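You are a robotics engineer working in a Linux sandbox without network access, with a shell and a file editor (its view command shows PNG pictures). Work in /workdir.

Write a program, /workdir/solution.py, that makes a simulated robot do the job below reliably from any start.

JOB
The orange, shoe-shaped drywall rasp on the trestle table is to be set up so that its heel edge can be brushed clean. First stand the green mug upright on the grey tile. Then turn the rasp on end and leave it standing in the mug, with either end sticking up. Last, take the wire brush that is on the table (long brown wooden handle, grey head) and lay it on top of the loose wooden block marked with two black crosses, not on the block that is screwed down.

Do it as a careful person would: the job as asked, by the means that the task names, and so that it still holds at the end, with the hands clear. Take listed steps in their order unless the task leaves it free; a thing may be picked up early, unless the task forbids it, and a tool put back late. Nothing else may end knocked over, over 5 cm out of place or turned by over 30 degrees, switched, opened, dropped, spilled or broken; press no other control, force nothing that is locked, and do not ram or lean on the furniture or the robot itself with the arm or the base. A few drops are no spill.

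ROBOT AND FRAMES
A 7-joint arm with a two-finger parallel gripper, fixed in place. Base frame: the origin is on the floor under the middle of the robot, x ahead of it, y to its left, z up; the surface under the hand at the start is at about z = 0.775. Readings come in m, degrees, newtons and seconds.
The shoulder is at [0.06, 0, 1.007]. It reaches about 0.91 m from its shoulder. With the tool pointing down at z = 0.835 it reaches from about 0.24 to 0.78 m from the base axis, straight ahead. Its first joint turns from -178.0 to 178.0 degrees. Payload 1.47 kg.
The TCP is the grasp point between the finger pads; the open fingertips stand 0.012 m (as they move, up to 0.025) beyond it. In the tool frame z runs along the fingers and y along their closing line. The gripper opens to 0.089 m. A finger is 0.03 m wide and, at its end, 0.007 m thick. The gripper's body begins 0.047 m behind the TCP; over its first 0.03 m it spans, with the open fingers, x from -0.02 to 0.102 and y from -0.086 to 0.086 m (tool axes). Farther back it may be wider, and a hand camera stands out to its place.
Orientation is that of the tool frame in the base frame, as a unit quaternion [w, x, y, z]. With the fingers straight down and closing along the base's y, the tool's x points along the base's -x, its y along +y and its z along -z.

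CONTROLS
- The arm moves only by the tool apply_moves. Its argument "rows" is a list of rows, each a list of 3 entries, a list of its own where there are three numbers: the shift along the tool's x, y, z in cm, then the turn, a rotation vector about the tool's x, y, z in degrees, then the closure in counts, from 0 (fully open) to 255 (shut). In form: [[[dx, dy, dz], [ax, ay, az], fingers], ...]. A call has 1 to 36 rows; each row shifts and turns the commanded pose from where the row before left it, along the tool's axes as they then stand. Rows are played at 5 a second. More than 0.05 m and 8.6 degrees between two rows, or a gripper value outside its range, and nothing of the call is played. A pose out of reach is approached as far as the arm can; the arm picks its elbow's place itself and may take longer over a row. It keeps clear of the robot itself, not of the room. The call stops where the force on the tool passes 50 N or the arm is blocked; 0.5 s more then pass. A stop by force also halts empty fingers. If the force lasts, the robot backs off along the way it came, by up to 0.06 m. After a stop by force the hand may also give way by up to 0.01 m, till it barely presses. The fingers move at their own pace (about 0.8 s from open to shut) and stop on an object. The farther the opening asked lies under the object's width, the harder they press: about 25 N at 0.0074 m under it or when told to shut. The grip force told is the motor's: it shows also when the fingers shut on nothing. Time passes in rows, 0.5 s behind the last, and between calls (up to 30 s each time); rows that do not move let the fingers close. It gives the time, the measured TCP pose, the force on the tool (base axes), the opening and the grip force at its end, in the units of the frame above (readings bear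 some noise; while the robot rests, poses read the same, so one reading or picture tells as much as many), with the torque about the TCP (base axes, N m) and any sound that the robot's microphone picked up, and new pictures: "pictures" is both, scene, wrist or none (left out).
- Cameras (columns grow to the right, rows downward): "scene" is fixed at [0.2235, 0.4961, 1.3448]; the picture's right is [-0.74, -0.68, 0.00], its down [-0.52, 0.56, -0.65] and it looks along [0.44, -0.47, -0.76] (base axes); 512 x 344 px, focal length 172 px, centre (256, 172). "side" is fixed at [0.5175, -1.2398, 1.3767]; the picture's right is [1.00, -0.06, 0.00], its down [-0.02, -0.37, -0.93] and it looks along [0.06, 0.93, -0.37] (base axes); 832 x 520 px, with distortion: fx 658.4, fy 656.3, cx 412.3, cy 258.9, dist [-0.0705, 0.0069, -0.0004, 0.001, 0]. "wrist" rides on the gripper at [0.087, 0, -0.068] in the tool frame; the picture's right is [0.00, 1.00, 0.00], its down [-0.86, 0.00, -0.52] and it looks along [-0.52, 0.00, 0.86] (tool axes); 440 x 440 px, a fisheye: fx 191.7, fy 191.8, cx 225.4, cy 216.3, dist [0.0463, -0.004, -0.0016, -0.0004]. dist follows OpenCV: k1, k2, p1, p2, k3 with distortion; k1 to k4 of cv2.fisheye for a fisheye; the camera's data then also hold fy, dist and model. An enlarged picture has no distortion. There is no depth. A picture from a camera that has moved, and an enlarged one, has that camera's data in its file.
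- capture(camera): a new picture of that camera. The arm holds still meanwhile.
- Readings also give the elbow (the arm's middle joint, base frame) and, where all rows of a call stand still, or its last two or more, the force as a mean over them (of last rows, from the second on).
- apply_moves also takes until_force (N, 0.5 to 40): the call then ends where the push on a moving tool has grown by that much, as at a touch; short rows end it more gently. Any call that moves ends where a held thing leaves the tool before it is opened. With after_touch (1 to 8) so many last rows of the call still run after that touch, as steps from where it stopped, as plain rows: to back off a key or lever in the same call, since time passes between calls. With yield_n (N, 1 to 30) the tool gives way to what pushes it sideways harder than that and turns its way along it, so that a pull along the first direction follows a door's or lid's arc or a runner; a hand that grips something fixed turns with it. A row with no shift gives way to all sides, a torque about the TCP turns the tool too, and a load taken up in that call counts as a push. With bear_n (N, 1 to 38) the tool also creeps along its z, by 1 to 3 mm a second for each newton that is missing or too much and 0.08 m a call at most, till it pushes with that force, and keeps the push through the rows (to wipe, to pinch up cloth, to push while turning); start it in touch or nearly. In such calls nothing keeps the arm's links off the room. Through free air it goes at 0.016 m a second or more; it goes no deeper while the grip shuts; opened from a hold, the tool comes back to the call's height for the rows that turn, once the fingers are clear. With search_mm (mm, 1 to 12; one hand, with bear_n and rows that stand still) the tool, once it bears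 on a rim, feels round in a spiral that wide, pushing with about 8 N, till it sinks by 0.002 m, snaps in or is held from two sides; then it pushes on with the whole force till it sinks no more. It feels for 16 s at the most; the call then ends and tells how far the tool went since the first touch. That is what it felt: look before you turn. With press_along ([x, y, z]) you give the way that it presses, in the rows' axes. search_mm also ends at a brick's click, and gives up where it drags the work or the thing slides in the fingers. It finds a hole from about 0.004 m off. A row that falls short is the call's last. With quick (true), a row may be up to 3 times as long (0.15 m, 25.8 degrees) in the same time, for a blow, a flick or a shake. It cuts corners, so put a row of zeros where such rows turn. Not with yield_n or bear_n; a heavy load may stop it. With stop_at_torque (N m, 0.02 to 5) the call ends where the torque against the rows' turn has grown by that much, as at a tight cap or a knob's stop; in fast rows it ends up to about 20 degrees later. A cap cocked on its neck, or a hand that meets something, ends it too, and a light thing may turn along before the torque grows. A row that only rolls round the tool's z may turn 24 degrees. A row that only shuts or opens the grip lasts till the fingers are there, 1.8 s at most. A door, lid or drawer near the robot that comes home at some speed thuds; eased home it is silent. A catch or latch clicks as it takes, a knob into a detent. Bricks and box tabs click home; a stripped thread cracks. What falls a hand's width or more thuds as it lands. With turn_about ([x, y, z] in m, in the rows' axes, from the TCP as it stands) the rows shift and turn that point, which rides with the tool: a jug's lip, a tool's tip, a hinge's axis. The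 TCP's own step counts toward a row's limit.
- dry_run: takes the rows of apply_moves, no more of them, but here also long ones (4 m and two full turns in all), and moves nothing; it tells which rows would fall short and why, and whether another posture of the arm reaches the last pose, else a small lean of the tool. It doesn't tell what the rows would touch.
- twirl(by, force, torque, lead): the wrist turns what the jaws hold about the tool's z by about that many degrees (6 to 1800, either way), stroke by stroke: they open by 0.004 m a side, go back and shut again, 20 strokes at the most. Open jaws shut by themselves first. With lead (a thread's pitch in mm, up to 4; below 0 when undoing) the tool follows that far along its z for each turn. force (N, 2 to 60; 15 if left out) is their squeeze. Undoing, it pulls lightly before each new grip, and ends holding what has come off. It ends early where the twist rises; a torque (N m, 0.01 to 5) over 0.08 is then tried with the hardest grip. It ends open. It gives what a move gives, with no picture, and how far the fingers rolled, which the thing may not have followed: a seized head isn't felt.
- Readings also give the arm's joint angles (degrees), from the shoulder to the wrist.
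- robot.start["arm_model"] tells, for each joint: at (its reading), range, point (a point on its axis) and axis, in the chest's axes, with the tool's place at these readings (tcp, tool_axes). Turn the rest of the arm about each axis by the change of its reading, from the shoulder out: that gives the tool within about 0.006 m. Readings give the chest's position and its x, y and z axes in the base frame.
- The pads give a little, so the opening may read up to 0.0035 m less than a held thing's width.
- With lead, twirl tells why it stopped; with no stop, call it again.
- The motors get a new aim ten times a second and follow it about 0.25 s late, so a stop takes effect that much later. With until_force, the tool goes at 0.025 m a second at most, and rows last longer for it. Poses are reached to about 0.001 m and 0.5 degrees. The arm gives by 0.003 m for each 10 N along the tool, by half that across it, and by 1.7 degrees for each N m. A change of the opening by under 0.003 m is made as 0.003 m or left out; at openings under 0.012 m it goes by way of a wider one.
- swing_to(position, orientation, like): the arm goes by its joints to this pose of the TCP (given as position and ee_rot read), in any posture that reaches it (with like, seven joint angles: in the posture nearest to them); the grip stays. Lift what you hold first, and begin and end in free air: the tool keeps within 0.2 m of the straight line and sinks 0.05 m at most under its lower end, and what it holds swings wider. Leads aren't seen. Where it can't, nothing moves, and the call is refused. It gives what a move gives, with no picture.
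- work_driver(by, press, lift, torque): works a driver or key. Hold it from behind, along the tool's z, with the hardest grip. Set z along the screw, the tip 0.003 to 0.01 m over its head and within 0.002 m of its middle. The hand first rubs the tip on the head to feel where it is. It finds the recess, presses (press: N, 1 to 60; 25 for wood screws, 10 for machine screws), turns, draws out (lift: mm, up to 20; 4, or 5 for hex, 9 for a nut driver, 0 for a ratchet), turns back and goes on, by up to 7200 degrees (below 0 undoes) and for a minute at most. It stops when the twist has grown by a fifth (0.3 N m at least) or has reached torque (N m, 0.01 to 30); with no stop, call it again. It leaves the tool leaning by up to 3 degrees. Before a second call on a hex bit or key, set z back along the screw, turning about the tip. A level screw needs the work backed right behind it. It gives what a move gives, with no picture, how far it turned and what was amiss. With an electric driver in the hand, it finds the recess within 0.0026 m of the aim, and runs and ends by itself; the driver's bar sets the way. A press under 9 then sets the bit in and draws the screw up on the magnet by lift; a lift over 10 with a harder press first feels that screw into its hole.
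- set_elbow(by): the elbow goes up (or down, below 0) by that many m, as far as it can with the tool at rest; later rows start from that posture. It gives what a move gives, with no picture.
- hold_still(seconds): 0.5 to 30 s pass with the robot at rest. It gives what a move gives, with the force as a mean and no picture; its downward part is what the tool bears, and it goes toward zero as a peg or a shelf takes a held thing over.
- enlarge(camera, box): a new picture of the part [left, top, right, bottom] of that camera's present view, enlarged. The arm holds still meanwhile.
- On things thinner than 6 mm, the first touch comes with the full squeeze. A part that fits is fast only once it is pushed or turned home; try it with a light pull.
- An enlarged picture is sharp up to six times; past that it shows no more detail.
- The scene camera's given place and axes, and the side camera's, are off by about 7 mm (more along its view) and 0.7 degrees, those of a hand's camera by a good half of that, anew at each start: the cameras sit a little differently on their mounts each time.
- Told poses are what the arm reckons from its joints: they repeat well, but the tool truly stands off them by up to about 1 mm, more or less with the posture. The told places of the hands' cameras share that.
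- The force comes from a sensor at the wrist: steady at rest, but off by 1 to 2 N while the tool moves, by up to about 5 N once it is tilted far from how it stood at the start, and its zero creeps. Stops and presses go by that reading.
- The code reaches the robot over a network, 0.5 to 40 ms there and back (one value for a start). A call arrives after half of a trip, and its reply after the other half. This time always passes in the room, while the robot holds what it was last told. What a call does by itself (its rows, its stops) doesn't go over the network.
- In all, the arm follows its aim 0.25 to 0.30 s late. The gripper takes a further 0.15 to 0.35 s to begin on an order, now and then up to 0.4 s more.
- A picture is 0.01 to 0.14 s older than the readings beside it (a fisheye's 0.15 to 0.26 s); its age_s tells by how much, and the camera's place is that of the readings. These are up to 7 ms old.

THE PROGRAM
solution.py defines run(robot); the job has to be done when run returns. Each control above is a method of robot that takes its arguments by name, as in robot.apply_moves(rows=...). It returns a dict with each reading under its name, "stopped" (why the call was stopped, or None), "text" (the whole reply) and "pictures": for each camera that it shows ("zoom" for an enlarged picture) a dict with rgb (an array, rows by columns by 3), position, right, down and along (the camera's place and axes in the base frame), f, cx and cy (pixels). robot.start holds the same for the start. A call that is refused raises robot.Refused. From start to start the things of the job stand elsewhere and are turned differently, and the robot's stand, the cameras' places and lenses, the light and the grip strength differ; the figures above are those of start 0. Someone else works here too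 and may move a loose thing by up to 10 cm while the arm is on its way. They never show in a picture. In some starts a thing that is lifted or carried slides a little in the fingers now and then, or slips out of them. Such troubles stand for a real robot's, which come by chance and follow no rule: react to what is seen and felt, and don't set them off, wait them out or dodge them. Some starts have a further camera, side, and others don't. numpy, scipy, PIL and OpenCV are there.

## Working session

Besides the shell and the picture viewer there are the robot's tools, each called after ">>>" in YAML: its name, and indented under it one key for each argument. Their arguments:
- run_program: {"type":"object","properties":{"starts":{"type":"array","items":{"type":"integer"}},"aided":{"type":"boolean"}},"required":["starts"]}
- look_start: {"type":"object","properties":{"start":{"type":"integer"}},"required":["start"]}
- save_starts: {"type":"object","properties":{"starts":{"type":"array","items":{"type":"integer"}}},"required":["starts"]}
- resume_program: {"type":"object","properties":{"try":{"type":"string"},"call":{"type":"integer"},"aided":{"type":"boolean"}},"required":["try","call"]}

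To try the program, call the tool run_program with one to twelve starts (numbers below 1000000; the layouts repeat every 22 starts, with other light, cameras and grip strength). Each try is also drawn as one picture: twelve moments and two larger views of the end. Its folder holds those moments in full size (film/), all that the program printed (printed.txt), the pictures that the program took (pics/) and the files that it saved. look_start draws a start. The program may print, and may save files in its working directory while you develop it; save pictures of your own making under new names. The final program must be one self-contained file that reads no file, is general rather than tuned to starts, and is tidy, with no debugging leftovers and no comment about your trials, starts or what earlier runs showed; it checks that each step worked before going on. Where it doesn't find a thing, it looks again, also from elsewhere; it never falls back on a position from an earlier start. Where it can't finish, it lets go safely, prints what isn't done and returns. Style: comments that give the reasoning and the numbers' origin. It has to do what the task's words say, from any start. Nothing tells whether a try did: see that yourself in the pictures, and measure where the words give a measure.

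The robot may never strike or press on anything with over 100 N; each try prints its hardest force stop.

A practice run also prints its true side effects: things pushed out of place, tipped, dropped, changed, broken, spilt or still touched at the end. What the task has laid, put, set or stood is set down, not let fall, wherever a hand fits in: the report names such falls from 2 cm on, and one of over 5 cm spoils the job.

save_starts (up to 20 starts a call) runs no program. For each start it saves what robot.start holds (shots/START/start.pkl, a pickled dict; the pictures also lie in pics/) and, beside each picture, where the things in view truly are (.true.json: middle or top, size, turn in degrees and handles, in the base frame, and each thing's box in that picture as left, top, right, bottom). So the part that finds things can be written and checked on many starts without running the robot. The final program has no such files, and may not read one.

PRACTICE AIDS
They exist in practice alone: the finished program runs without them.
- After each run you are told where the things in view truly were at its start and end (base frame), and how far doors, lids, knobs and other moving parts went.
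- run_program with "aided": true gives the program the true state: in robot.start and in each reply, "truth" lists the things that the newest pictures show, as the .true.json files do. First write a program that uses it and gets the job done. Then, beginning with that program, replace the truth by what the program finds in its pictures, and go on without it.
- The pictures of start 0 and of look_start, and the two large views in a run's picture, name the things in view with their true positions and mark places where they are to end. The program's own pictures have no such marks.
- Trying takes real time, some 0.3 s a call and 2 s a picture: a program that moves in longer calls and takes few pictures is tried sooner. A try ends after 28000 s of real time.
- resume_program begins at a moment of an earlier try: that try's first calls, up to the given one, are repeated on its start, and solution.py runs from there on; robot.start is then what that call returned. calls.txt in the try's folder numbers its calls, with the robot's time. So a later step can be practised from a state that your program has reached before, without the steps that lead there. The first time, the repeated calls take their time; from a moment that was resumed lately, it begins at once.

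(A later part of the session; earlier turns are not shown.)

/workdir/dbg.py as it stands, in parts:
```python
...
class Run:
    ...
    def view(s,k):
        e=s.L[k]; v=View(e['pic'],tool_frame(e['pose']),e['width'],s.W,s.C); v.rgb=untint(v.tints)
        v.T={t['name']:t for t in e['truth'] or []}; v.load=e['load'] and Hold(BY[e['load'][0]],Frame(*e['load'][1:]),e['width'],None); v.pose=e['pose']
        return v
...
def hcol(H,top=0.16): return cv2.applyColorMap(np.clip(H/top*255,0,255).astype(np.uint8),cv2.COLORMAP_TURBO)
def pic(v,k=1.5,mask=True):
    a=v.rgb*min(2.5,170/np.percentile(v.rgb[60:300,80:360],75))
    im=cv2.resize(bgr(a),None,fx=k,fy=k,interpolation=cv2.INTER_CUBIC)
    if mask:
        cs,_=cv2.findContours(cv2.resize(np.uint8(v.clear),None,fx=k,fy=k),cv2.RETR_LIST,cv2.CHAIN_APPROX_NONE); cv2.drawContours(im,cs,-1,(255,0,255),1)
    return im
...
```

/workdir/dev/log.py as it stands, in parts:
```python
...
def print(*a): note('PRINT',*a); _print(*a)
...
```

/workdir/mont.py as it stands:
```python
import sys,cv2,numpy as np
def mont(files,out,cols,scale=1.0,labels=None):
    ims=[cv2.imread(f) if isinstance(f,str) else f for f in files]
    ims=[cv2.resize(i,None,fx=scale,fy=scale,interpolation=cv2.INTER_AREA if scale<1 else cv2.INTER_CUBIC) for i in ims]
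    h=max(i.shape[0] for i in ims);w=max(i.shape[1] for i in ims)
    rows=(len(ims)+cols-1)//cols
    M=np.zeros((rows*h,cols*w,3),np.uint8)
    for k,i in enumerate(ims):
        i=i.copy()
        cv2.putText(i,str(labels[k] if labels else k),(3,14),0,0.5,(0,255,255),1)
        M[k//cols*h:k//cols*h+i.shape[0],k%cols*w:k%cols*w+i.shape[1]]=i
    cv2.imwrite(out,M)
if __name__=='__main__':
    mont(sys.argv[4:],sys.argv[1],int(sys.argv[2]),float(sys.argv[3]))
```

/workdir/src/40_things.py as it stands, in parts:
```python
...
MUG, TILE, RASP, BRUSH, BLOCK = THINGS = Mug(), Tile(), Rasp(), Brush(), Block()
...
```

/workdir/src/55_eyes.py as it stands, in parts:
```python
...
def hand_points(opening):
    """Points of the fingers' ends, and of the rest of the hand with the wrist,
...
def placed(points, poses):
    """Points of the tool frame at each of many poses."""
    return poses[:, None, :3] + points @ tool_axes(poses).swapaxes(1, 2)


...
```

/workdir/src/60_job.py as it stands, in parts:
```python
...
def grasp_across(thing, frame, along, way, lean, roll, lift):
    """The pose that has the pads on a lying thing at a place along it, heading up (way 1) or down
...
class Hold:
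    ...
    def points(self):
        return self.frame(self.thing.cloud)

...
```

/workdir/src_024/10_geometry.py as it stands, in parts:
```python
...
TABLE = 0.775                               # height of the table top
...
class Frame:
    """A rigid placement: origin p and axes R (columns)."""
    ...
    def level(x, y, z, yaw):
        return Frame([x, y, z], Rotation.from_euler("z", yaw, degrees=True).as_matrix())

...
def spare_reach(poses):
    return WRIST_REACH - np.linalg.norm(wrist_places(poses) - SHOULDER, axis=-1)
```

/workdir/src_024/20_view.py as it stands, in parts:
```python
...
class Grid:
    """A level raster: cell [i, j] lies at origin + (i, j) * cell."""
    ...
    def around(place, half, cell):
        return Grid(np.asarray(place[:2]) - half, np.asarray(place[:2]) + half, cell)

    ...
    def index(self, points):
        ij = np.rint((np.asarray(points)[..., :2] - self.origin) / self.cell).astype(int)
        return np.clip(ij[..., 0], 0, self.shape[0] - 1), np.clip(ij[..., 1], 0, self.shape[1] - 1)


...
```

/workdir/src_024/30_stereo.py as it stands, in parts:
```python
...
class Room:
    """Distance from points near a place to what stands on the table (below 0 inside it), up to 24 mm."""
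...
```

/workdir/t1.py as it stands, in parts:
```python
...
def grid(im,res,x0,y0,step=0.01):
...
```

>>> run_program:
  starts: [88,89,90,91,92,93,94,95,96,97,98,99]
  aided: true

```text
start 88: the program ran to its end; ended at 300 s after 169 calls; force stops 0; side effects: none; picture: runs/025_start88/film.png
truly, at the start (base frame, m): mug middle [0.52, 0.108, 0.822], turned 80.0 degrees; floor tile middle [0.478, 0.62, 0.779], turned -180.0 degrees; drywall rasp middle [0.649, 0.602, 0.798], turned -159.0 degrees; wire brush middle [0.421, -0.311, 0.788], turned 95.0 degrees; marked block middle [0.9, -0.064, 0.794], turned 85.0 degrees
truly, at the end (base frame, m): mug middle [0.461, 0.639, 0.831], turned 96.0 degrees; floor tile middle [0.478, 0.62, 0.779], turned -180.0 degrees; drywall rasp middle [0.468, 0.611, 0.855], turned -63.0 degrees; wire brush middle [0.903, -0.04, 0.826], turned -165.0 degrees; marked block middle [0.9, -0.064, 0.794], turned 85.0 degrees; screwdriver middle [0.74, 0.685, 0.787], turned 2.0 degrees; wire nut middle [0.655, 0.28, 0.788], turned 0.0 degrees
truly, parts that move: pack six release button turns from 0 (shut) to 12 (open) degrees: -0 at the start, -0 to -0 on the way, -0 at the end; table charger switch turns from 0 (shut) to 52 (open) degrees: -0 at the start, -0 to -0 on the way, -0 at the end; screw gun direction switch slides from 0 (shut) to 8 (open) mm: 0 at the start, 0 to 0 on the way, 0 at the end; screw gun chuck turns from 0 (shut) to 360 (open) degrees: -0 at the start, -0 to -0 on the way, -0 at the end; screw gun trigger slides from 0 (shut) to 8 (open) mm: -0 at the start, -0 to -0 on the way, -0 at the end; pack five release button turns from 0 (shut) to 12 (open) degrees: -0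 at the start, -0 to -0 on the way, -0 at the end; first cleat screw slides from 0 (shut) to 10 (open) mm: 0 at the start, 0 to 0 on the way, 0 at the end; second cleat screw slides from 0 (shut) to 10 (open) mm: 0 at the start, 0 to 0 on the way, 0 at the end

start 89: the program ran to its end; ended at 345 s after 196 calls; force stops 0; side effects: none; picture: runs/025_start89/film.png
truly, at the start (base frame, m): mug middle [0.256, -0.304, 0.822], turned 17.0 degrees; floor tile middle [0.696, 0.058, 0.779], turned -114.0 degrees; drywall rasp middle [0.863, -0.046, 0.798], turned -38.0 degrees; wire brush middle [0.276, -0.43, 0.788], turned 51.0 degrees; marked block middle [0.615, -0.629, 0.794], turned -35.0 degrees; battery pack middle [0.357, -0.597, 0.861], turned -135.0 degrees; carpenter pencil middle [0.417, -0.417, 0.779], turned 45.0 degrees; pack six release button middle [0.317, -0.638, 0.86], turned to -0.0 degrees (shut 0.0, open 12.0); table charger switch middle [0.288, -0.641, 0.837], turned to -0.0 degrees (shut 0.0, open 52.0)
truly, at the end (base frame, m): mug middle [0.672, 0.074, 0.831], turned 144.0 degrees; floor tile middle [0.696, 0.058, 0.779], turned -114.0 degrees; drywall rasp middle [0.687, 0.056, 0.857], turned 97.0 degrees; wire brush middle [0.618, -0.633, 0.826], turned 115.0 degrees; marked block middle [0.615, -0.629, 0.794], turned -35.0 degrees; first cleat screw middle [0.799, -0.12, 0.819], slid to 0.0 (shut 0.0, open 0.01); wire nut middle [0.626, -0.23, 0.788], turned -45.0 degrees; wire nut middle [0.675, -0.244, 0.788], turned -45.0 degrees; screwdriver middle [0.972, -0.003, 0.787], turned -43.0 degrees; screw gun chuck middle [0.644, -0.295, 0.807], turned to -0.0 degrees (shut 0.0, open 360.0)
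truly, parts that move: pack six release button turns from 0 (shut) to 12 (open) degrees: -0 at the start, -0 to -0 on the way, -0 at the end; table charger switch turns from 0 (shut) to 52 (open) degrees: -0 at the start, -0 to -0 on the way, -0 at the end; screw gun direction switch slides from 0 (shut) to 8 (open) mm: 0 at the start, 0 to 0 on the way, 0 at the end; screw gun trigger slides from 0 (shut) to 8 (open) mm: -0 at the start, -0 to -0 on the way, -0 at the end; screw gun chuck turns from 0 (shut) to 360 (open) degrees: -0 at the start, -0 to -0 on the way, -0 at the end; third cleat screw slides from 0 (shut) to 16 (open) mm: -0 at the start, -0 to -0 on the way, -0 at the end; pack five release button turns from 0 (shut) to 12 (open) degrees: -0 at the start, -0 to -0 on the way, -0 at the end; first cleat screw slides from 0 (shut) to 10 (open) mm: 0 at the start, 0 to 0 on the way, 0 at the end
Trying again: the mug slipped out of the fingers.

start 90: the program ran to its end; ended at 359 s after 211 calls; force stops 0; side effects: none; picture: runs/025_start90/film.png
truly, at the start (base frame, m): mug middle [0.385, -0.148, 0.822], turned 64.0 degrees; floor tile middle [0.672, 0.104, 0.779], turned 26.0 degrees; drywall rasp middle [0.792, -0.027, 0.798], turned 33.0 degrees; wire brush middle [0.204, -0.427, 0.788], turned -43.0 degrees; marked block middle [0.632, -0.656, 0.794], turned -46.0 degrees; carpenter pencil middle [0.417, -0.417, 0.779], turned 45.0 degrees; screw gun middle [0.588, -0.389, 0.809], turned 30.0 degrees; screw gun direction switch middle [0.584, -0.374, 0.812], slid to 0.0 (shut 0.0, open 0.008); screw gun trigger middle [0.607, -0.389, 0.809], slid to -0.0 (shut 0.0, open 0.008); screw gun chuck middle [0.644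, -0.295, 0.807], turned to -0.0 degrees (shut 0.0, open 360.0); wire nut middle [0.626, -0.23, 0.788], turned -45.0 degrees; battery pack middle [0.357, -0.597, 0.861], turned -135.0 degrees
truly, at the end (base frame, m): mug middle [0.647, 0.12, 0.831], turned 160.0 degrees; floor tile middle [0.672, 0.104, 0.779], turned 26.0 degrees; drywall rasp middle [0.661, 0.122, 0.857], turned -73.0 degrees; wire brush middle [0.627, -0.646, 0.826], turned -46.0 degrees; marked block middle [0.632, -0.656, 0.794], turned -46.0 degrees; first cleat screw middle [0.799, -0.12, 0.819], slid to 0.0 (shut 0.0, open 0.01); second cleat screw middle [0.764, -0.155, 0.819], slid to 0.0 (shut 0.0, open 0.01); wire nut middle [0.626, -0.23, 0.788], turned -45.0 degrees; screwdriver middle [0.972, -0.003, 0.787], turned -43.0 degrees; wire nut middle [0.675, -0.244, 0.788], turned -45.0 degrees
truly, parts that move: screw gun direction switch slides from 0 (shut) to 8 (open) mm: 0 at the start, 0 to 0 on the way, 0 at the end; screw gun trigger slides from 0 (shut) to 8 (open) mm: -0 at the start, -0 to -0 on the way, -0 at the end; screw gun chuck turns from 0 (shut) to 360 (open) degrees: -0 at the start, -0 to -0 on the way, -0 at the end; pack six release button turns from 0 (shut) to 12 (open) degrees: -0 at the start, -0 to -0 on the way, -0 at the end; table charger switch turns from 0 (shut) to 52 (open) degrees: -0 at the start, -0 to -0 on the way, -0 at the end; third cleat screw slides from 0 (shut) to 16 (open) mm: -0 at the start, -0 to -0 on the way, -0 at the end; pack five release button turns from 0 (shut) to 12 (open) degrees: -0 at the start, -0 to -0 on the way, -0 at the end; first cleat screw slides from 0 (shut) to 10 (open) mm: 0 at the start, 0 to 0 on the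 way, 0 at the end
Trying again: the mug is no longer where it was.

start 91: the program ran to its end; ended at 304 s after 172 calls; force stops 0; side effects: none; picture: runs/025_start91/film.png
truly, at the start (base frame, m): mug middle [0.374, -0.312, 0.822], turned 119.0 degrees; floor tile middle [0.677, 0.036, 0.779], turned -176.0 degrees; drywall rasp middle [0.898, -0.035, 0.798], turned -40.0 degrees; wire brush middle [0.164, -0.414, 0.788], turned -80.0 degrees; marked block middle [0.595, -0.667, 0.794], turned 122.0 degrees; battery pack middle [0.357, -0.597, 0.861], turned -135.0 degrees; pack six release button middle [0.317, -0.638, 0.86], turned to -0.0 degrees (shut 0.0, open 12.0); table charger switch middle [0.288, -0.641, 0.837], turned to -0.0 degrees (shut 0.0, open 52.0)
truly, at the end (base frame, m): mug middle [0.66, 0.041, 0.831], turned 159.0 degrees; floor tile middle [0.677, 0.036, 0.779], turned -176.0 degrees; drywall rasp middle [0.675, 0.025, 0.858], turned 81.0 degrees; wire brush middle [0.587, -0.659, 0.826], turned -31.0 degrees; marked block middle [0.595, -0.667, 0.794], turned 122.0 degrees; first cleat screw middle [0.799, -0.12, 0.819], slid to 0.0 (shut 0.0, open 0.01); wire nut middle [0.626, -0.23, 0.788], turned -45.0 degrees; wire nut middle [0.675, -0.244, 0.788], turned -45.0 degrees; screw gun chuck middle [0.644, -0.295, 0.807], turned to -0.0 degrees (shut 0.0, open 360.0); screwdriver middle [0.972, -0.003, 0.787], turned -43.0 degrees; seam tape roll middle [0.955, -0.148, 0.799], turned -45.0 degrees
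truly, parts that move: pack six release button turns from 0 (shut) to 12 (open) degrees: -0 at the start, -0 to -0 on the way, -0 at the end; table charger switch turns from 0 (shut) to 52 (open) degrees: -0 at the start, -0 to -0 on the way, -0 at the end; screw gun direction switch slides from 0 (shut) to 8 (open) mm: 0 at the start, 0 to 0 on the way, 0 at the end; screw gun trigger slides from 0 (shut) to 8 (open) mm: -0 at the start, -0 to -0 on the way, -0 at the end; screw gun chuck turns from 0 (shut) to 360 (open) degrees: -0 at the start, -0 to -0 on the way, -0 at the end; third cleat screw slides from 0 (shut) to 16 (open) mm: -0 at the start, -0 to -0 on the way, -0 at the end; pack five release button turns from 0 (shut) to 12 (open) degrees: -0 at the start, -0 to -0 on the way, -0 at the end; second cleat screw slides from 0 (shut) to 10 (open) mm: 0 at the start, 0 to 0 on the way, 0 at the end

start 92: the program ran to its end; ended at 636 s after 384 calls; force stops 0; side effects: none; picture: runs/025_start92/film.png
truly, at the start (base frame, m): mug middle [0.409, -0.197, 0.822], turned -79.0 degrees; floor tile middle [0.716, 0.071, 0.779], turned -17.0 degrees; drywall rasp middle [0.898, -0.035, 0.798], turned -40.0 degrees; wire brush middle [0.139, -0.491, 0.788], turned -80.0 degrees; marked block middle [0.582, -0.681, 0.794], turned -37.0 degrees
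truly, at the end (base frame, m): mug middle [0.724, 0.067, 0.831], turned -30.0 degrees; floor tile middle [0.716, 0.071, 0.779], turned -17.0 degrees; drywall rasp middle [0.709, 0.067, 0.857], turned 96.0 degrees; wire brush middle [0.575, -0.673, 0.826], turned -37.0 degrees; marked block middle [0.582, -0.681, 0.794], turned -37.0 degrees; screwdriver middle [0.972, -0.003, 0.787], turned -43.0 degrees; wire nut middle [0.626, -0.23, 0.788], turned -45.0 degrees; wire nut middle [0.675, -0.244, 0.788], turned -45.0 degrees; screw gun chuck middle [0.644, -0.295, 0.807], turned to -0.0 degrees (shut 0.0, open 360.0); seam tape roll middle [0.955, -0.148, 0.799], turned -45.0 degrees
truly, parts that move: pack six release button turns from 0 (shut) to 12 (open) degrees: -0 at the start, -0 to -0 on the way, -0 at the end; table charger switch turns from 0 (shut) to 52 (open) degrees: -0 at the start, -0 to -0 on the way, -0 at the end; screw gun direction switch slides from 0 (shut) to 8 (open) mm: 0 at the start, 0 to 0 on the way, 0 at the end; screw gun trigger slides from 0 (shut) to 8 (open) mm: -0 at the start, -0 to -0 on the way, -0 at the end; screw gun chuck turns from 0 (shut) to 360 (open) degrees: -0 at the start, -0 to -0 on the way, -0 at the end; third cleat screw slides from 0 (shut) to 16 (open) mm: -0 at the start, -0 to -0 on the way, -0 at the end; pack five release button turns from 0 (shut) to 12 (open) degrees: -0 at the start, -0 to -0 on the way, -0 at the end; first cleat screw slides from 0 (shut) to 10 (open) mm: 0 at the start, 0 to 0 on the way, 0 at the end
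Trying again: the rasp is no longer where it was.

start 93: the program ran to its end; ended at 342 s after 212 calls; force stops 0; side effects: none; picture: runs/025_start93/film.png
truly, at the start (base frame, m): mug middle [0.497, 0.184, 0.822], turned -177.0 degrees; floor tile middle [0.484, 0.416, 0.779], turned -173.0 degrees; drywall rasp middle [0.591, 0.603, 0.798], turned -4.0 degrees; wire brush middle [0.526, -0.278, 0.788], turned 66.0 degrees; marked block middle [0.925, -0.023, 0.794], turned -4.0 degrees
truly, at the end (base frame, m): mug middle [0.468, 0.402, 0.831], turned -152.0 degrees; floor tile middle [0.484, 0.416, 0.779], turned -173.0 degrees; drywall rasp middle [0.488, 0.404, 0.857], turned 122.0 degrees; wire brush middle [0.903, -0.019, 0.826], turned 6.0 degrees; marked block middle [0.925, -0.023, 0.794], turned -4.0 degrees; second cleat screw middle [0.65, 0.43, 0.819], slid to 0.0 (shut 0.0, open 0.01); wire nut middle [0.605, 0.28, 0.788], turned 0.0 degrees; first cleat screw middle [0.65, 0.48, 0.819], slid to 0.0 (shut 0.0, open 0.01); wire nut middle [0.65, 0.305, 0.788], turned 0.0 degrees; screw gun chuck middle [0.664, 0.246, 0.807], turned to -0.0 degrees (shut 0.0, open 360.0); screw gun direction switch middle [0.678, 0.148, 0.812], slid to 0.0 (shut 0.0, open 0.008); screw gun middle [0.691, 0.141, 0.809], turned 75.0 degrees; screw gun trigger middle [0.704, 0.154, 0.809], slid to -0.0 (shut 0.0, open 0.008); single wall box middle [0.79, 0.35, 0.81], turned 10.0 degrees; screwdriver middle [0.69, 0.685, 0.787], turned 2.0 degrees
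truly, parts that move: screw gun chuck turns from 0 (shut) to 360 (open) degrees: -0 at the start, -0 to -0 on the way, -0 at the end; third cleat screw slides from 0 (shut) to 16 (open) mm: -0 at the start, -0 to -0 on the way, -0 at the end; screw gun direction switch slides from 0 (shut) to 8 (open) mm: 0 at the start, 0 to 0 on the way, 0 at the end; screw gun trigger slides from 0 (shut) to 8 (open) mm: -0 at the start, -0 to -0 on the way, -0 at the end; table charger switch turns from 0 (shut) to 52 (open) degrees: -0 at the start, -0 to -0 on the way, -0 at the end; pack six release button turns from 0 (shut) to 12 (open) degrees: -0 at the start, -0 to -0 on the way, -0 at the end; pack five release button turns from 0 (shut) to 12 (open) degrees: -0 at the start, -0 to -0 on the way, -0 at the end; second cleat screw slides from 0 (shut) to 10 (open) mm: 0 at the start, 0 to 0 on the way, 0 at the end
Trying again: the rasp slipped out of the fingers.
Trying again: the rasp slipped out of the fingers.

start 94: the program ran to its end; ended at 365 s after 213 calls; force stops 0; side effects: none; picture: runs/025_start94/film.png
truly, at the start (base frame, m): mug middle [0.389, -0.141, 0.822], turned 2.0 degrees; floor tile middle [0.532, -0.038, 0.779], turned -151.0 degrees; drywall rasp middle [0.863, 0.007, 0.798], turned 134.0 degrees; wire brush middle [0.304, -0.27, 0.788], turned 109.0 degrees; marked block middle [0.615, -0.629, 0.794], turned -35.0 degrees
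truly, at the end (base frame, m): mug middle [0.549, -0.032, 0.831], turned 25.0 degrees; floor tile middle [0.532, -0.038, 0.779], turned -151.0 degrees; drywall rasp middle [0.529, -0.051, 0.855], turned -108.0 degrees; wire brush middle [0.636, -0.643, 0.826], turned 145.0 degrees; marked block middle [0.615, -0.629, 0.794], turned -35.0 degrees; wire nut middle [0.626, -0.23, 0.788], turned -45.0 degrees; third cleat screw middle [0.728, -0.191, 0.808], slid to -0.0 (shut 0.0, open 0.016); second cleat screw middle [0.764, -0.155, 0.819], slid to 0.0 (shut 0.0, open 0.01); wire nut middle [0.675, -0.244, 0.788], turned -45.0 degrees; screw gun chuck middle [0.644, -0.295, 0.807], turned to -0.0 degrees (shut 0.0, open 360.0); first cleat screw middle [0.799, -0.12, 0.819], slid to 0.0 (shut 0.0, open 0.01); screw gun middle [0.588, -0.389, 0.809], turned 30.0 degrees; screw gun direction switch middle [0.584, -0.374, 0.812], slid to 0.0 (shut 0.0, open 0.008); screw gun trigger middle [0.607, -0.389, 0.809], slid to -0.0 (shut 0.0, open 0.008)
truly, parts that move: pack six release button turns from 0 (shut) to 12 (open) degrees: -0 at the start, -0 to -0 on the way, -0 at the end; table charger switch turns from 0 (shut) to 52 (open) degrees: -0 at the start, -0 to -0 on the way, -0 at the end; screw gun direction switch slides from 0 (shut) to 8 (open) mm: 0 at the start, 0 to 0 on the way, 0 at the end; screw gun trigger slides from 0 (shut) to 8 (open) mm: -0 at the start, -0 to -0 on the way, -0 at the end; screw gun chuck turns from 0 (shut) to 360 (open) degrees: -0 at the start, -0 to -0 on the way, -0 at the end; third cleat screw slides from 0 (shut) to 16 (open) mm: -0 at the start, -0 to -0 on the way, -0 at the end; first cleat screw slides from 0 (shut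) to 10 (open) mm: 0 at the start, 0 to 0 on the way, 0 at the end; second cleat screw slides from 0 (shut) to 10 (open) mm: 0 at the start, 0 to 0 on the way, 0 at the end
Trying again: the mug slipped out of the fingers.
Trying again: the rasp slipped out of the fingers.

start 95: the program ran to its end; ended at 302 s after 174 calls; force stops 0; side effects: none; picture: runs/025_start95/film.png
truly, at the start (base frame, m): mug middle [0.395, 0.204, 0.822], turned -124.0 degrees; floor tile middle [0.415, 0.545, 0.779], turned 91.0 degrees; drywall rasp middle [0.635, 0.582, 0.798], turned -177.0 degrees; wire brush middle [0.425, 0.061, 0.788], turned -171.0 degrees; marked block middle [0.941, -0.031, 0.794], turned 171.0 degrees
truly, at the end (base frame, m): mug middle [0.415, 0.528, 0.831], turned -99.0 degrees; floor tile middle [0.415, 0.545, 0.779], turned 91.0 degrees; drywall rasp middle [0.424, 0.536, 0.855], turned -54.0 degrees; wire brush middle [0.92, -0.026, 0.826], turned -150.0 degrees; marked block middle [0.941, -0.031, 0.794], turned 171.0 degrees; wire nut middle [0.605, 0.28, 0.788], turned 0.0 degrees; screwdriver middle [0.69, 0.685, 0.787], turned 2.0 degrees; wire nut middle [0.65, 0.305, 0.788], turned 0.0 degrees; screw gun chuck middle [0.664, 0.246, 0.807], turned to -0.0 degrees (shut 0.0, open 360.0)
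truly, parts that move: screw gun chuck turns from 0 (shut) to 360 (open) degrees: -0 at the start, -0 to -0 on the way, -0 at the end; third cleat screw slides from 0 (shut) to 16 (open) mm: -0 at the start, -0 to -0 on the way, -0 at the end; screw gun direction switch slides from 0 (shut) to 8 (open) mm: 0 at the start, 0 to 0 on the way, 0 at the end; screw gun trigger slides from 0 (shut) to 8 (open) mm: -0 at the start, -0 to -0 on the way, -0 at the end; table charger switch turns from 0 (shut) to 52 (open) degrees: -0 at the start, -0 to -0 on the way, -0 at the end; pack six release button turns from 0 (shut) to 12 (open) degrees: -0 at the start, -0 to -0 on the way, -0 at the end; pack five release button turns from 0 (shut) to 12 (open) degrees: -0 at the start, -0 to -0 on the way, -0 at the end; first cleat screw slides from 0 (shut) to 10 (open) mm: 0 at the start, 0 to 0 on the way, 0 at the end

start 96: the program ran to its end; ended at 283 s after 163 calls; force stops 0; side effects: none; picture: runs/025_start96/film.png
truly, at the start (base frame, m): mug middle [0.41, 0.268, 0.822], turned -72.0 degrees; floor tile middle [0.433, 0.506, 0.779], turned -32.0 degrees; drywall rasp middle [0.618, 0.596, 0.798], turned -143.0 degrees; wire brush middle [0.442, -0.028, 0.788], turned -118.0 degrees; marked block middle [0.882, -0.063, 0.794], turned -11.0 degrees
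truly, at the end (base frame, m): mug middle [0.421, 0.481, 0.831], turned -87.0 degrees; floor tile middle [0.433, 0.506, 0.779], turned -32.0 degrees; drywall rasp middle [0.426, 0.49, 0.855], turned -56.0 degrees; wire brush middle [0.883, -0.06, 0.826], turned 170.0 degrees; marked block middle [0.882, -0.063, 0.794], turned -11.0 degrees; second cleat screw middle [0.65, 0.43, 0.819], slid to 0.0 (shut 0.0, open 0.01); first cleat screw middle [0.65, 0.48, 0.819], slid to 0.0 (shut 0.0, open 0.01); wire nut middle [0.605, 0.28, 0.788], turned 0.0 degrees; wire nut middle [0.65, 0.305, 0.788], turned 0.0 degrees; screw gun chuck middle [0.664, 0.246, 0.807], turned to -0.0 degrees (shut 0.0, open 360.0); screwdriver middle [0.69, 0.685, 0.787], turned 2.0 degrees
truly, parts that move: screw gun chuck turns from 0 (shut) to 360 (open) degrees: -0 at the start, -0 to -0 on the way, -0 at the end; third cleat screw slides from 0 (shut) to 16 (open) mm: -0 at the start, -0 to -0 on the way, -0 at the end; screw gun direction switch slides from 0 (shut) to 8 (open) mm: 0 at the start, 0 to 0 on the way, 0 at the end; screw gun trigger slides from 0 (shut) to 8 (open) mm: -0 at the start, -0 to -0 on the way, -0 at the end; pack six release button turns from 0 (shut) to 12 (open) degrees: -0 at the start, -0 to -0 on the way, -0 at the end; table charger switch turns from 0 (shut) to 52 (open) degrees: -0 at the start, -0 to -0 on the way, -0 at the end; pack five release button turns from 0 (shut) to 12 (open) degrees: -0 at the start, -0 to -0 on the way, -0 at the end; second cleat screw slides from 0 (shut) to 10 (open) mm: 0 at the start, 0 to 0 on the way, 0 at the end

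start 97: the program ran to its end; ended at 306 s after 173 calls; force stops 0; side effects: none; picture: runs/025_start97/film.png
truly, at the start (base frame, m): mug middle [0.415, -0.311, 0.822], turned 50.0 degrees; floor tile middle [0.672, 0.132, 0.779], turned 56.0 degrees; drywall rasp middle [0.824, -0.01, 0.798], turned -41.0 degrees; wire brush middle [0.151, -0.401, 0.788], turned -170.0 degrees; marked block middle [0.615, -0.629, 0.794], turned -35.0 degrees
truly, at the end (base frame, m): mug middle [0.65, 0.149, 0.831], turned 145.0 degrees; floor tile middle [0.672, 0.132, 0.779], turned 56.0 degrees; drywall rasp middle [0.665, 0.13, 0.858], turned 93.0 degrees; wire brush middle [0.63, -0.634, 0.826], turned 146.0 degrees; marked block middle [0.615, -0.629, 0.794], turned -35.0 degrees; screwdriver middle [0.972, -0.003, 0.787], turned -43.0 degrees; wire nut middle [0.626, -0.23, 0.788], turned -45.0 degrees
truly, parts that move: pack six release button turns from 0 (shut) to 12 (open) degrees: -0 at the start, -0 to -0 on the way, -0 at the end; table charger switch turns from 0 (shut) to 52 (open) degrees: -0 at the start, -0 to -0 on the way, -0 at the end; screw gun direction switch slides from 0 (shut) to 8 (open) mm: 0 at the start, 0 to 0 on the way, 0 at the end; screw gun trigger slides from 0 (shut) to 8 (open) mm: -0 at the start, -0 to -0 on the way, -0 at the end; screw gun chuck turns from 0 (shut) to 360 (open) degrees: -0 at the start, -0 to -0 on the way, -0 at the end; third cleat screw slides from 0 (shut) to 16 (open) mm: -0 at the start, -0 to -0 on the way, -0 at the end; pack five release button turns from 0 (shut) to 12 (open) degrees: -0 at the start, -0 to -0 on the way, -0 at the end; first cleat screw slides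 from 0 (shut) to 10 (open) mm: 0 at the start, 0 to 0 on the way, 0 at the end

start 98: the program ran to its end; ended at 281 s after 164 calls; force stops 0; side effects: none; picture: runs/025_start98/film.png
truly, at the start (base frame, m): mug middle [0.422, -0.13, 0.822], turned -92.0 degrees; floor tile middle [0.546, 0.004, 0.779], turned -43.0 degrees; drywall rasp middle [0.838, -0.029, 0.798], turned -34.0 degrees; wire brush middle [0.163, -0.501, 0.788], turned 87.0 degrees; marked block middle [0.606, -0.661, 0.794], turned 142.0 degrees
truly, at the end (base frame, m): mug middle [0.565, -0.004, 0.831], turned -27.0 degrees; floor tile middle [0.546, 0.004, 0.779], turned -43.0 degrees; drywall rasp middle [0.547, -0.004, 0.857], turned 81.0 degrees; wire brush middle [0.61, -0.663, 0.826], turned 112.0 degrees; marked block middle [0.606, -0.661, 0.794], turned 142.0 degrees; wire nut middle [0.626, -0.23, 0.788], turned -45.0 degrees; third cleat screw middle [0.728, -0.191, 0.808], slid to -0.0 (shut 0.0, open 0.016); second cleat screw middle [0.764, -0.155, 0.819], slid to 0.0 (shut 0.0, open 0.01); wire nut middle [0.675, -0.244, 0.788], turned -45.0 degrees; first cleat screw middle [0.799, -0.12, 0.819], slid to 0.0 (shut 0.0, open 0.01); screw gun chuck middle [0.644, -0.295, 0.807], turned to -0.0 degrees (shut 0.0, open 360.0); screw gun direction switch middle [0.584, -0.374, 0.812], slid to 0.0 (shut 0.0, open 0.008)
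truly, parts that move: screw gun chuck turns from 0 (shut) to 360 (open) degrees: -0 at the start, -0 to -0 on the way, -0 at the end; third cleat screw slides from 0 (shut) to 16 (open) mm: -0 at the start, -0 to -0 on the way, -0 at the end; screw gun direction switch slides from 0 (shut) to 8 (open) mm: 0 at the start, 0 to 0 on the way, 0 at the end; screw gun trigger slides from 0 (shut) to 8 (open) mm: -0 at the start, -0 to -0 on the way, -0 at the end; table charger switch turns from 0 (shut) to 52 (open) degrees: -0 at the start, -0 to -0 on the way, -0 at the end; pack six release button turns from 0 (shut) to 12 (open) degrees: -0 at the start, -0 to -0 on the way, -0 at the end; second cleat screw slides from 0 (shut) to 10 (open) mm: 0 at the start, 0 to 0 on the way, 0 at the end; first cleat screw slides from 0 (shut) to 10 (open) mm: 0 at the start, 0 to 0 on the way, 0 at the end

start 99: the program ran to its end; ended at 392 s after 230 calls; force stops 0; side effects: none; picture: runs/025_start99/film.png
truly, at the start (base frame, m): mug middle [0.311, -0.245, 0.822], turned 71.0 degrees; floor tile middle [0.556, -0.136, 0.779], turned 140.0 degrees; drywall rasp middle [0.898, -0.035, 0.798], turned -40.0 degrees; wire brush middle [0.187, -0.437, 0.788], turned -160.0 degrees; marked block middle [0.615, -0.629, 0.794], turned -35.0 degrees; carpenter pencil middle [0.417, -0.417, 0.779], turned 45.0 degrees; screw gun middle [0.588, -0.389, 0.809], turned 30.0 degrees; screw gun direction switch middle [0.584, -0.374, 0.812], slid to 0.0 (shut 0.0, open 0.008); battery pack middle [0.357, -0.597, 0.861], turned -135.0 degrees; screw gun trigger middle [0.607, -0.389, 0.809], slid to -0.0 (shut 0.0, open 0.008); chalk line reel middle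 [0.507, -0.515, 0.792], turned 15.0 degrees; screw gun chuck middle [0.644, -0.295, 0.807], turned to -0.0 degrees (shut 0.0, open 360.0); pack six release button middle [0.317, -0.638, 0.86], turned to -0.0 degrees (shut 0.0, open 12.0); wire nut middle [0.626, -0.23, 0.788], turned -45.0 degrees; table charger middle [0.333, -0.615, 0.803], turned -135.0 degrees; table charger switch middle [0.288, -0.641, 0.837], turned to -0.0 degrees (shut 0.0, open 52.0)
truly, at the end (base frame, m): mug middle [0.545, -0.123, 0.831], turned 129.0 degrees; floor tile middle [0.556, -0.136, 0.779], turned 140.0 degrees; drywall rasp middle [0.554, -0.144, 0.857], turned 74.0 degrees; wire brush middle [0.639, -0.642, 0.826], turned 146.0 degrees; marked block middle [0.615, -0.629, 0.794], turned -35.0 degrees; wire nut middle [0.626, -0.23, 0.788], turned -45.0 degrees; screw gun chuck middle [0.644, -0.295, 0.807], turned to -0.0 degrees (shut 0.0, open 360.0); wire nut middle [0.675, -0.244, 0.788], turned -45.0 degrees; third cleat screw middle [0.728, -0.191, 0.808], slid to -0.0 (shut 0.0, open 0.016); second cleat screw middle [0.764, -0.155, 0.819], slid to 0.0 (shut 0.0, open 0.01); screw gun direction switch middle [0.584, -0.374, 0.812], slid to 0.0 (shut 0.0, open 0.008); screw gun middle [0.588, -0.389, 0.809], turned 30.0 degrees; screw gun trigger middle [0.607, -0.389, 0.809], slid to -0.0 (shut 0.0, open 0.008); first cleat screw middle [0.799, -0.12, 0.819], slid to 0.0 (shut 0.0, open 0.01); carpenter pencil middle [0.417, -0.417, 0.779], turned 45.0 degrees; single wall box middle [0.806, -0.311, 0.81], turned -35.0 degrees
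truly, parts that move: screw gun direction switch slides from 0 (shut) to 8 (open) mm: 0 at the start, 0 to 0 on the way, 0 at the end; screw gun trigger slides from 0 (shut) to 8 (open) mm: -0 at the start, -0 to -0 on the way, -0 at the end; screw gun chuck turns from 0 (shut) to 360 (open) degrees: -0 at the start, -0 to -0 on the way, -0 at the end; pack six release button turns from 0 (shut) to 12 (open) degrees: -0 at the start, -0 to -0 on the way, -0 at the end; table charger switch turns from 0 (shut) to 52 (open) degrees: -0 at the start, -0 to -0 on the way, -0 at the end; third cleat screw slides from 0 (shut) to 16 (open) mm: -0 at the start, -0 to -0 on the way, -0 at the end; pack five release button turns from 0 (shut) to 12 (open) degrees: -0 at the start, -0 to -0 on the way, -0 at the end; second cleat screw slides from 0 (shut) to 10 (open) mm: 0 at the start, 0 to 0 on the way, 0 at the end
Trying again: the rasp slipped out of the fingers.
Trying again: the rasp slipped out of the fingers.
```

```bash
cd /workdir; grep -E "PRINT|SHORT|LOWELBOW|orange|spot|choose|touch|straighten|felt" runs/025_start92/notes.txt | cut -c1-150 | head -90; echo; grep -E "SHORT|LOWELBOW" runs/025_start*/notes.txt | cut -c1-260; grep -h "felt leg" runs/025_start*/notes.txt | awk '{print $5}' | tr '\n' ' '; grep -h " orange " runs/025_start*/notes.txt | awk '{print $4}' | tr '\n' ' '
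```

```text
[c51 v16] spot rasp F([898.9, -34.8, 775.0] rv[0.0, 0.0, 139.7]) 1.0000 ERR [0.9, 0.2] -0.3 tilt 0
[c59 v20] spot rasp F([899.3, -35.2, 775.0] rv[0.0, 0.0, 139.4]) 1.0000 ERR [1.3, -0.2] -0.6 tilt 0
[c61 v21] spot tile F([717.3, 70.7, 775.0] rv[0.0, 0.0, 72.6]) 1.0000 ERR [1.3, -0.3] -0.4 tilt 0
[c69 v25] spot tile F([718.0, 70.4, 775.0] rv[0.0, 0.0, 72.6]) 1.0000 ERR [2.0, -0.6] -0.4 tilt 0
[c71 v26] spot mug F([406.7, -180.1, 775.0] rv[0.0, 0.0, -75.0]) 1.0000 ERR [0.9, 0.2] 4.0 tilt 0
[c79 v30] spot mug F([406.7, -181.4, 775.0] rv[0.0, 0.0, -80.0]) 1.0000 ERR [0.9, -1.1] -1.0 tilt 0
[c87 v34] choose [0.4067, -0.1814, 0.85, -44.0386, 15.0, 0.0] 0.0234
[c91 v35] spot mug F([406.4, -180.4, 775.0] rv[0.0, 0.0, -80.0]) 0.9957 ERR [0.6, -0.1] -1.0 tilt 0
[c93 v36] spot mug F([406.8, -180.5, 775.0] rv[0.0, 0.0, -80.0]) 0.6952 ERR [1.1, -0.2] -1.0 tilt 0
[c93 v36] spot mug F([406.8, -180.5, 775.0] rv[0.0, 0.0, -80.0]) 0.7284 outline ERR [1.1, -0.2] -1.0 tilt 0
[c95 v36] choose [0.7086, 0.0756, 0.86, 5.9108, 15.0449, -0.1075] 0.0220
[c98 v37] spot tile F([718.0, 71.1, 775.0] rv[0.0, 0.0, 72.8]) 1.0000 ERR [2.0, 0.1] -0.2 tilt 0
[c100 v37] touch True [0.0004, -0.0003, 0.0005, -0.1211, -0.1942, 0.1625] {'stopped': "stopped in row 7: the force on the tool changed by as much as w
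[c104 v38] spot mug F([708.4, 76.4, 784.0] rv[0.0, 0.0, -30.1]) 1.0000 ERR [-0.9, 0.9] -0.1 tilt 0
[c106 v39] spot rasp F([898.6, -34.8, 775.0] rv[0.0, 0.0, 139.7]) 1.0000 ERR [0.6, 0.2] -0.3 tilt 0
[c106 v39] choose [0.8822, -0.0233, 0.8158, -40.3074, 30.0, 12.0] 0.0119
[c110 v40] spot rasp F([897.6, 4.2, 775.0] rv[0.0, 0.0, 140.0]) 0.9550 ERR [1.6, 1.2] 1.0 tilt 0
[c110 v40] PRINT Trying again: the rasp is no longer where it was.
[c113 v41] spot rasp F([896.9, 4.5, 775.0] rv[0.0, 0.0, 138.6]) 1.0000 ERR [0.9, 1.5] -0.4 tilt 0
[c113 v41] choose [0.9021, -0.0048, 0.8194, -41.3988, 30.0, 24.0] 0.0075
[c117 v42] spot rasp F([897.9, 4.5, 775.0] rv[0.0, 0.0, 139.4]) 0.9474 ERR [1.9, 1.5] 0.4 tilt 0
[c119 v43] spot rasp F([898.9, 6.8, 775.0] rv[0.0, 0.0, 138.1]) 0.7189 ERR [2.9, 3.8] -0.9 tilt 0
[c121 v43] choose [0.8665, -0.0192, 0.8186, -21.0367, 30.0002, 0.0] 0.0087
[c125 v43] touch True [0.0007, -0.0001, 0.0085, -0.3769, 0.2283, -0.1862] {'stopped': "stopped in row 3: the force on the tool changed by as much as w
[c130 v44] spot rasp F([854.4, -22.1, 775.0] rv[0.0, 0.0, 161.5]) 1.0000 ERR [0.4, -0.1] -0.5 tilt 0
[c138 v48] spot rasp F([854.8, -21.4, 775.0] rv[0.0, 0.0, 161.5]) propped ERR [0.8, 0.6] -0.5 tilt 0
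[c138 v48] choose [0.8778, -0.0291, 0.8134, -18.4805, 35.0, 0.0] 0.0176
[c142 v49] spot rasp F([854.1, -21.7, 775.0] rv[0.0, 0.0, 161.8]) 1.0000 ERR [0.1, 0.3] -0.2 tilt 0
[c144 v50] spot rasp F([854.1, -21.7, 775.0] rv[0.0, 0.0, 161.8]) 0.9091 ERR [0.1, 0.3] -0.2 tilt 0
[c146 v50] choose [0.8778, -0.0305, 0.8127, -21.4353, 34.994, 0.0] 0.0104
[c150 v50] touch True [0.0004, -0.0, 0.0002, -0.3242, -0.0356, -0.0354] {'stopped': "stopped in row 7: the force on the tool changed by as much as was
[c155 v51] spot rasp F([855.2, -21.3, 775.0] rv[0.0, 0.0, 158.2]) 1.0000 ERR [0.2, -0.3] 0.2 tilt 0
[c163 v55] spot rasp F([856.2, -21.7, 775.0] rv[0.0, 0.0, 158.2]) propped ERR [1.2, -0.7] 0.2 tilt 0
[c163 v55] choose [0.8794, -0.0309, 0.8134, -21.7595, 30.0, 0.0] 0.0162
[c167 v56] spot rasp F([854.8, -21.0, 775.0] rv[0.0, 0.0, 158.2]) 1.0000 ERR [-0.2, -0.0] 0.2 tilt 0
[c169 v57] spot rasp F([855.8, -21.3, 775.0] rv[0.0, 0.0, 158.5]) 0.8889 ERR [0.8, -0.3] 0.5 tilt 0
[c171 v57] choose [0.8792, -0.0307, 0.8134, -21.4499, 29.7971, 0.0] 0.0055
[c175 v57] touch True [0.0004, -0.0004, 0.0005, -0.1571, 0.2912, -0.0396] {'stopped': "stopped in row 7: the force on the tool changed by as much as w
[c180 v58] spot rasp F([856.8, -22.1, 775.0] rv[0.0, 0.0, 158.4]) 1.0000 ERR [-0.2, -0.1] -0.6 tilt 0
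[c188 v62] spot rasp F([857.8, -22.1, 775.0] rv[0.0, 0.0, 158.4]) propped ERR [0.8, -0.1] -0.6 tilt 0
[c188 v62] choose [0.8804, -0.031, 0.8134, -21.6068, 35.0, 0.0] 0.0166
[c192 v63] spot rasp F([857.5, -22.0, 775.0] rv[0.0, 0.0, 158.5]) 1.0000 ERR [0.5, 0.0] -0.5 tilt 0
[c194 v64] spot rasp F([857.5, -22.0, 775.0] rv[0.0, 0.0, 158.5]) 0.9167 ERR [0.5, 0.0] -0.5 tilt 0
[c196 v64] choose [0.8799, -0.0308, 0.8124, -21.4761, 34.8697, 0.0] 0.0122
[c200 v64] touch True [0.0004, -0.0001, -0.0, 0.3671, 0.2339, -0.2185] {'stopped': "stopped in row 6: the force on the tool changed by as much as was 
[c205 v65] spot rasp F([858.2, -22.2, 775.0] rv[0.0, 0.0, 158.3]) 1.0000 ERR [0.2, -0.2] 0.3 tilt 0
[c213 v69] spot rasp F([858.2, -22.2, 775.0] rv[0.0, 0.0, 158.3]) propped ERR [0.2, -0.2] 0.3 tilt 0
[c213 v69] choose [0.8808, -0.0311, 0.8134, -21.6538, 35.0, 0.0] 0.0165
[c217 v70] spot rasp F([858.2, -22.2, 775.0] rv[0.0, 0.0, 158.3]) 1.0000 ERR [0.2, -0.2] 0.3 tilt 0
[c219 v71] spot rasp F([858.2, -22.2, 775.0] rv[0.0, 0.0, 158.3]) 0.9091 ERR [0.2, -0.2] 0.3 tilt 0
[c221 v71] choose [0.8818, -0.0315, 0.8137, -21.4815, 34.9443, 0.0] 0.0167
[c225 v71] touch True [0.0007, -0.0001, 0.0002, -0.1377, 0.3559, 0.1061] {'stopped': "stopped in row 7: the force on the tool changed by as much as wa
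[c230 v72] spot rasp F([858.1, -21.5, 775.0] rv[0.0, 0.0, 158.7]) 1.0000 ERR [0.1, -0.5] -0.3 tilt 0
[c238 v76] spot rasp F([858.1, -21.5, 775.0] rv[0.0, 0.0, 158.7]) propped ERR [0.1, -0.5] -0.3 tilt 0
[c238 v76] choose [0.8807, -0.0303, 0.8134, -21.347, 35.0, 0.0] 0.0166
[c242 v77] spot rasp F([858.1, -21.5, 775.0] rv[0.0, 0.0, 158.7]) 1.0000 ERR [0.1, -0.5] -0.3 tilt 0
[c244 v78] spot rasp F([858.1, -21.2, 775.0] rv[0.0, 0.0, 158.7]) 0.9091 ERR [0.1, -0.2] -0.3 tilt 0
[c246 v78] choose [0.8815, -0.0307, 0.8134, -21.4356, 35.0848, 0.0] 0.0169
[c250 v78] touch True [0.0007, 0.0001, 0.0, 0.0448, 0.0871, 0.0111] {'stopped': "stopped in row 8: the force on the tool changed by as much as was ask
[c255 v79] spot rasp F([858.8, -21.4, 775.0] rv[0.0, 0.0, 158.6]) 1.0000 ERR [0.8, -0.4] 0.6 tilt 0
[c263 v83] spot rasp F([859.2, -21.1, 775.0] rv[0.0, 0.0, 158.1]) propped ERR [1.2, -0.1] 0.1 tilt 0
[c263 v83] choose [0.8817, -0.0302, 0.8134, -21.9365, 35.0, 0.0] 0.0166
[c267 v84] spot rasp F([858.5, -21.4, 775.0] rv[0.0, 0.0, 158.3]) 1.0000 ERR [0.5, -0.4] 0.3 tilt 0
[c269 v85] spot rasp F([859.2, -21.3, 775.0] rv[0.0, 0.0, 158.3]) 0.8611 ERR [1.2, -0.3] 0.3 tilt 0
[c271 v85] choose [0.8822, -0.0301, 0.8132, -21.4075, 35.0376, 0.0] 0.0102
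[c275 v85] touch True [-0.0002, -0.0001, 0.0001, -0.0769, 0.1415, 0.159] {'stopped': "stopped in row 7: the force on the tool changed by as much as wa
[c280 v86] spot rasp F([859.1, -21.1, 775.0] rv[0.0, 0.0, 158.5]) 1.0000 ERR [0.1, -0.1] 0.5 tilt 0
[c288 v90] spot rasp F([859.8, -21.1, 775.0] rv[0.0, 0.0, 158.0]) propped ERR [0.8, -0.1] -0.0 tilt 0
[c288 v90] choose [0.8822, -0.0302, 0.8134, -22.0305, 35.0, 0.0] 0.0165
[c292 v91] spot rasp F([859.4, -21.4, 775.0] rv[0.0, 0.0, 158.0]) 1.0000 ERR [0.4, -0.4] -0.0 tilt 0
[c294 v92] spot rasp F([859.4, -21.1, 775.0] rv[0.0, 0.0, 158.2]) 0.8889 ERR [0.4, -0.1] 0.2 tilt 0
[c296 v92] choose [0.8825, -0.03, 0.8135, -21.4037, 35.0352, 0.0] 0.0101
[c300 v92] touch True [-0.0005, 0.0001, 0.0, 0.1888, -0.2532, 0.1251] {'stopped': "stopped in row 8: the force on the tool changed by as much as was a
[c305 v93] spot rasp F([859.1, -20.9, 775.0] rv[0.0, 0.0, 158.8]) 1.0000 ERR [0.1, 0.1] -0.2 tilt 0
[c313 v97] spot rasp F([859.8, -21.3, 775.0] rv[0.0, 0.0, 158.8]) propped ERR [0.8, -0.3] -0.2 tilt 0
[c313 v97] choose [0.8182, -0.0051, 0.8102, -21.2143, 15.0, 0.0] 0.0073
[c317 v98] spot rasp F([859.5, -21.3, 775.0] rv[0.0, 0.0, 159.1]) 1.0000 ERR [0.5, -0.3] 0.1 tilt 0
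[c319 v99] spot rasp F([858.6, -20.8, 775.0] rv[0.0, 0.0, 159.1]) 0.9309 ERR [-0.4, 0.2] 0.1 tilt 0
[c321 v99] choose [0.7084, 0.0601, 0.9065, -90.0, -75.0602, 0.0] 0.0221
[c324 v100] spot mug F([796.4, 142.4, 775.0] rv[0.0, 0.0, 0.0]) 0.0857 ERR [87.1, 66.9] 30.0 tilt 0
[c324 v100] spot mug F([707.1, 75.4, 784.0] rv[0.0, 0.0, -30.1]) 0.6532 outline ERR [-2.2, -0.1] -0.1 tilt 0
[c326 v100] touch True [-0.0005, -0.0, -0.0023, -0.0959, 0.0371, -0.276] {'stopped': "stopped in row 8: the force on the tool changed by as much as wa
[c331 v101] spot mug F([708.1, 79.0, 784.0] rv[0.0, 0.0, -30.1]) 0.6727 ERR [-1.2, 3.5] -0.1 tilt 0
[c331 v101] spot mug F([707.7, 78.7, 784.0] rv[0.0, 0.0, -30.1]) 0.7000 outline ERR [-1.6, 3.2] -0.1 tilt 0
[c333 v102] spot tile F([717.9, 70.7, 775.0] rv[0.0, 0.0, 72.8]) 0.4861 ERR [1.9, -0.3] -0.2 tilt 0
[c333 v102] spot tile F([717.9, 70.7, 775.0] rv[0.0, 0.0, 72.8]) 1.0000 outline ERR [1.9, -0.3] -0.2 tilt 0
[c333 v102] orange 0.3235
[c335 v103] spot marked block F([585.1, -679.2, 775.0] rv[0.0, 0.0, 144.0]) 0.8030 ERR [3.1, 1.8] 1.0 tilt 0
[c343 v107] spot marked block F([584.8, -679.8, 775.0] rv[0.0, 0.0, 143.2]) 0.8220 ERR [2.8, 1.2] 0.2 tilt 0
[c345 v108] spot brush F([139.6, -492.7, 775.0] rv[0.0, 0.0, -79.7]) 0.9880 ERR [0.6, -1.7] 0.3 tilt 0

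runs/025_start95/notes.txt:[c162 v60] LOWELBOW [0.3241, -0.1371, 1.0151] [142.7, -85.7, -105.5, 53.4, -59.1, 36.7, -25.6] [0.8847, -0.044, 0.8517]
runs/025_start95/notes.txt:[c163 v60] LOWELBOW [0.3239, -0.1371, 1.0111] [142.9, -86.5, -105.6, 52.9, -59.1, 36.2, -26.2] [0.8853, -0.045, 0.8445]
runs/025_start95/notes.txt:[c164 v60] LOWELBOW [0.3239, -0.1371, 1.0111] [142.9, -86.5, -105.6, 52.9, -59.1, 36.2, -26.2] [0.8854, -0.045, 0.8445]
0.0200 0.2424 0.2332 0.3373 0.3382 0.3309 0.3327 0.3364 0.3318 0.3235 0.3290 0.0000 0.0000 0.3171 0.3189 0.0000 0.2258 0.2230 0.2323 0.2562 0.2479 0.2507 0.3530 0.3493 0.3078 0.3069 0.0000 0.0000 0.3300 0.3244 
```

```bash
cd /workdir; cat > t_92.py <<'EOF'
from dbg import *
R=Run('025_start92')
v=R.view(55); 
g=Grid.around([0.8,-0.03],0.25,0.0025); H=R.relief.heights[R.relief.grid.index(g.points(0))]
im=cv2.resize(hcol(H,0.08),None,fx=3,fy=3,interpolation=cv2.INTER_NEAREST)
rasp=Frame.level(0.8562,-0.0217,TABLE,158.2); mug=Frame.level(0.7084,0.0764,0.784,-30); tile=Frame.level(0.718,0.071,TABLE,72.8)
def dots(P,c):
    for i,j in zip(*g.index(P)): cv2.circle(im,(int(j*3+1),int(i*3+1)),1,c,-1)
dots(rasp(RASP.cloud),(0,128,255)); dots(mug(MUG.cloud),(0,255,0)); dots(tile(TILE.cloud),(128,128,128))
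sol=[mug(s) for s in MUG.solids]+[tile(s) for s in TILE.solids]
room=Room(R.relief,sol,rasp.p)
for way in (1,-1):
  for lean in (15,25,35,45):
    p,w=grasp_across(RASP,rasp,-way*0.046,way,lean,0,0.008); P=p[None]
    f,r=hand_points(w+0.012)
    print(way,lean,p.round(3),room(placed(f,P)).min().round(4),room(placed(r,P)).min().round(4),spare_reach(P).round(3), r[room(placed(r,P))[0].argmin()].round(3))
mont([pic(v,1.36),im[::-1,::-1].copy()],'v/a.png',2,1,['55','relief'])
EOF
python3 t_92.py
```

```text
1 15 [ 9.010e-01 -4.000e-02  8.100e-01  1.582e+02  1.500e+01  0.000e+00] 0.0053 0.0165 [-0.182] [-0.015 -0.047 -0.023]
1 25 [ 9.030e-01 -4.000e-02  8.110e-01  1.582e+02  2.500e+01  0.000e+00] 0.0047 0.0146 [-0.226] [-0.015 -0.047 -0.023]
1 35 [ 9.040e-01 -4.100e-02  8.110e-01  1.582e+02  3.500e+01  0.000e+00] 0.0035 0.009 [-0.269] [-0.015 -0.047 -0.023]
1 45 [ 9.050e-01 -4.100e-02  8.110e-01  1.582e+02  4.500e+01  0.000e+00] 0.005 0.004 [-0.309] [-0.025 -0.052 -0.052]
-1 15 [ 8.11e-01 -4.00e-03  8.10e-01 -2.18e+01  1.50e+01  0.00e+00] 0.0055 -0.0025 [0.031] [-0.033 -0.025 -0.06 ]
-1 25 [ 8.10e-01 -3.00e-03  8.11e-01 -2.18e+01  2.50e+01  0.00e+00] 0.008 -0.005 [0.066] [-0.033 -0.025 -0.06 ]
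-1 35 [ 8.08e-01 -2.00e-03  8.11e-01 -2.18e+01  3.50e+01  0.00e+00] 0.0085 -0.022 [0.095] [-0.058 -0.018 -0.122]
-1 45 [ 8.07e-01 -2.00e-03  8.11e-01 -2.18e+01  4.50e+01  0.00e+00] 0.0105 -0.024 [0.116] [-0.034 -0.029 -0.124]
```

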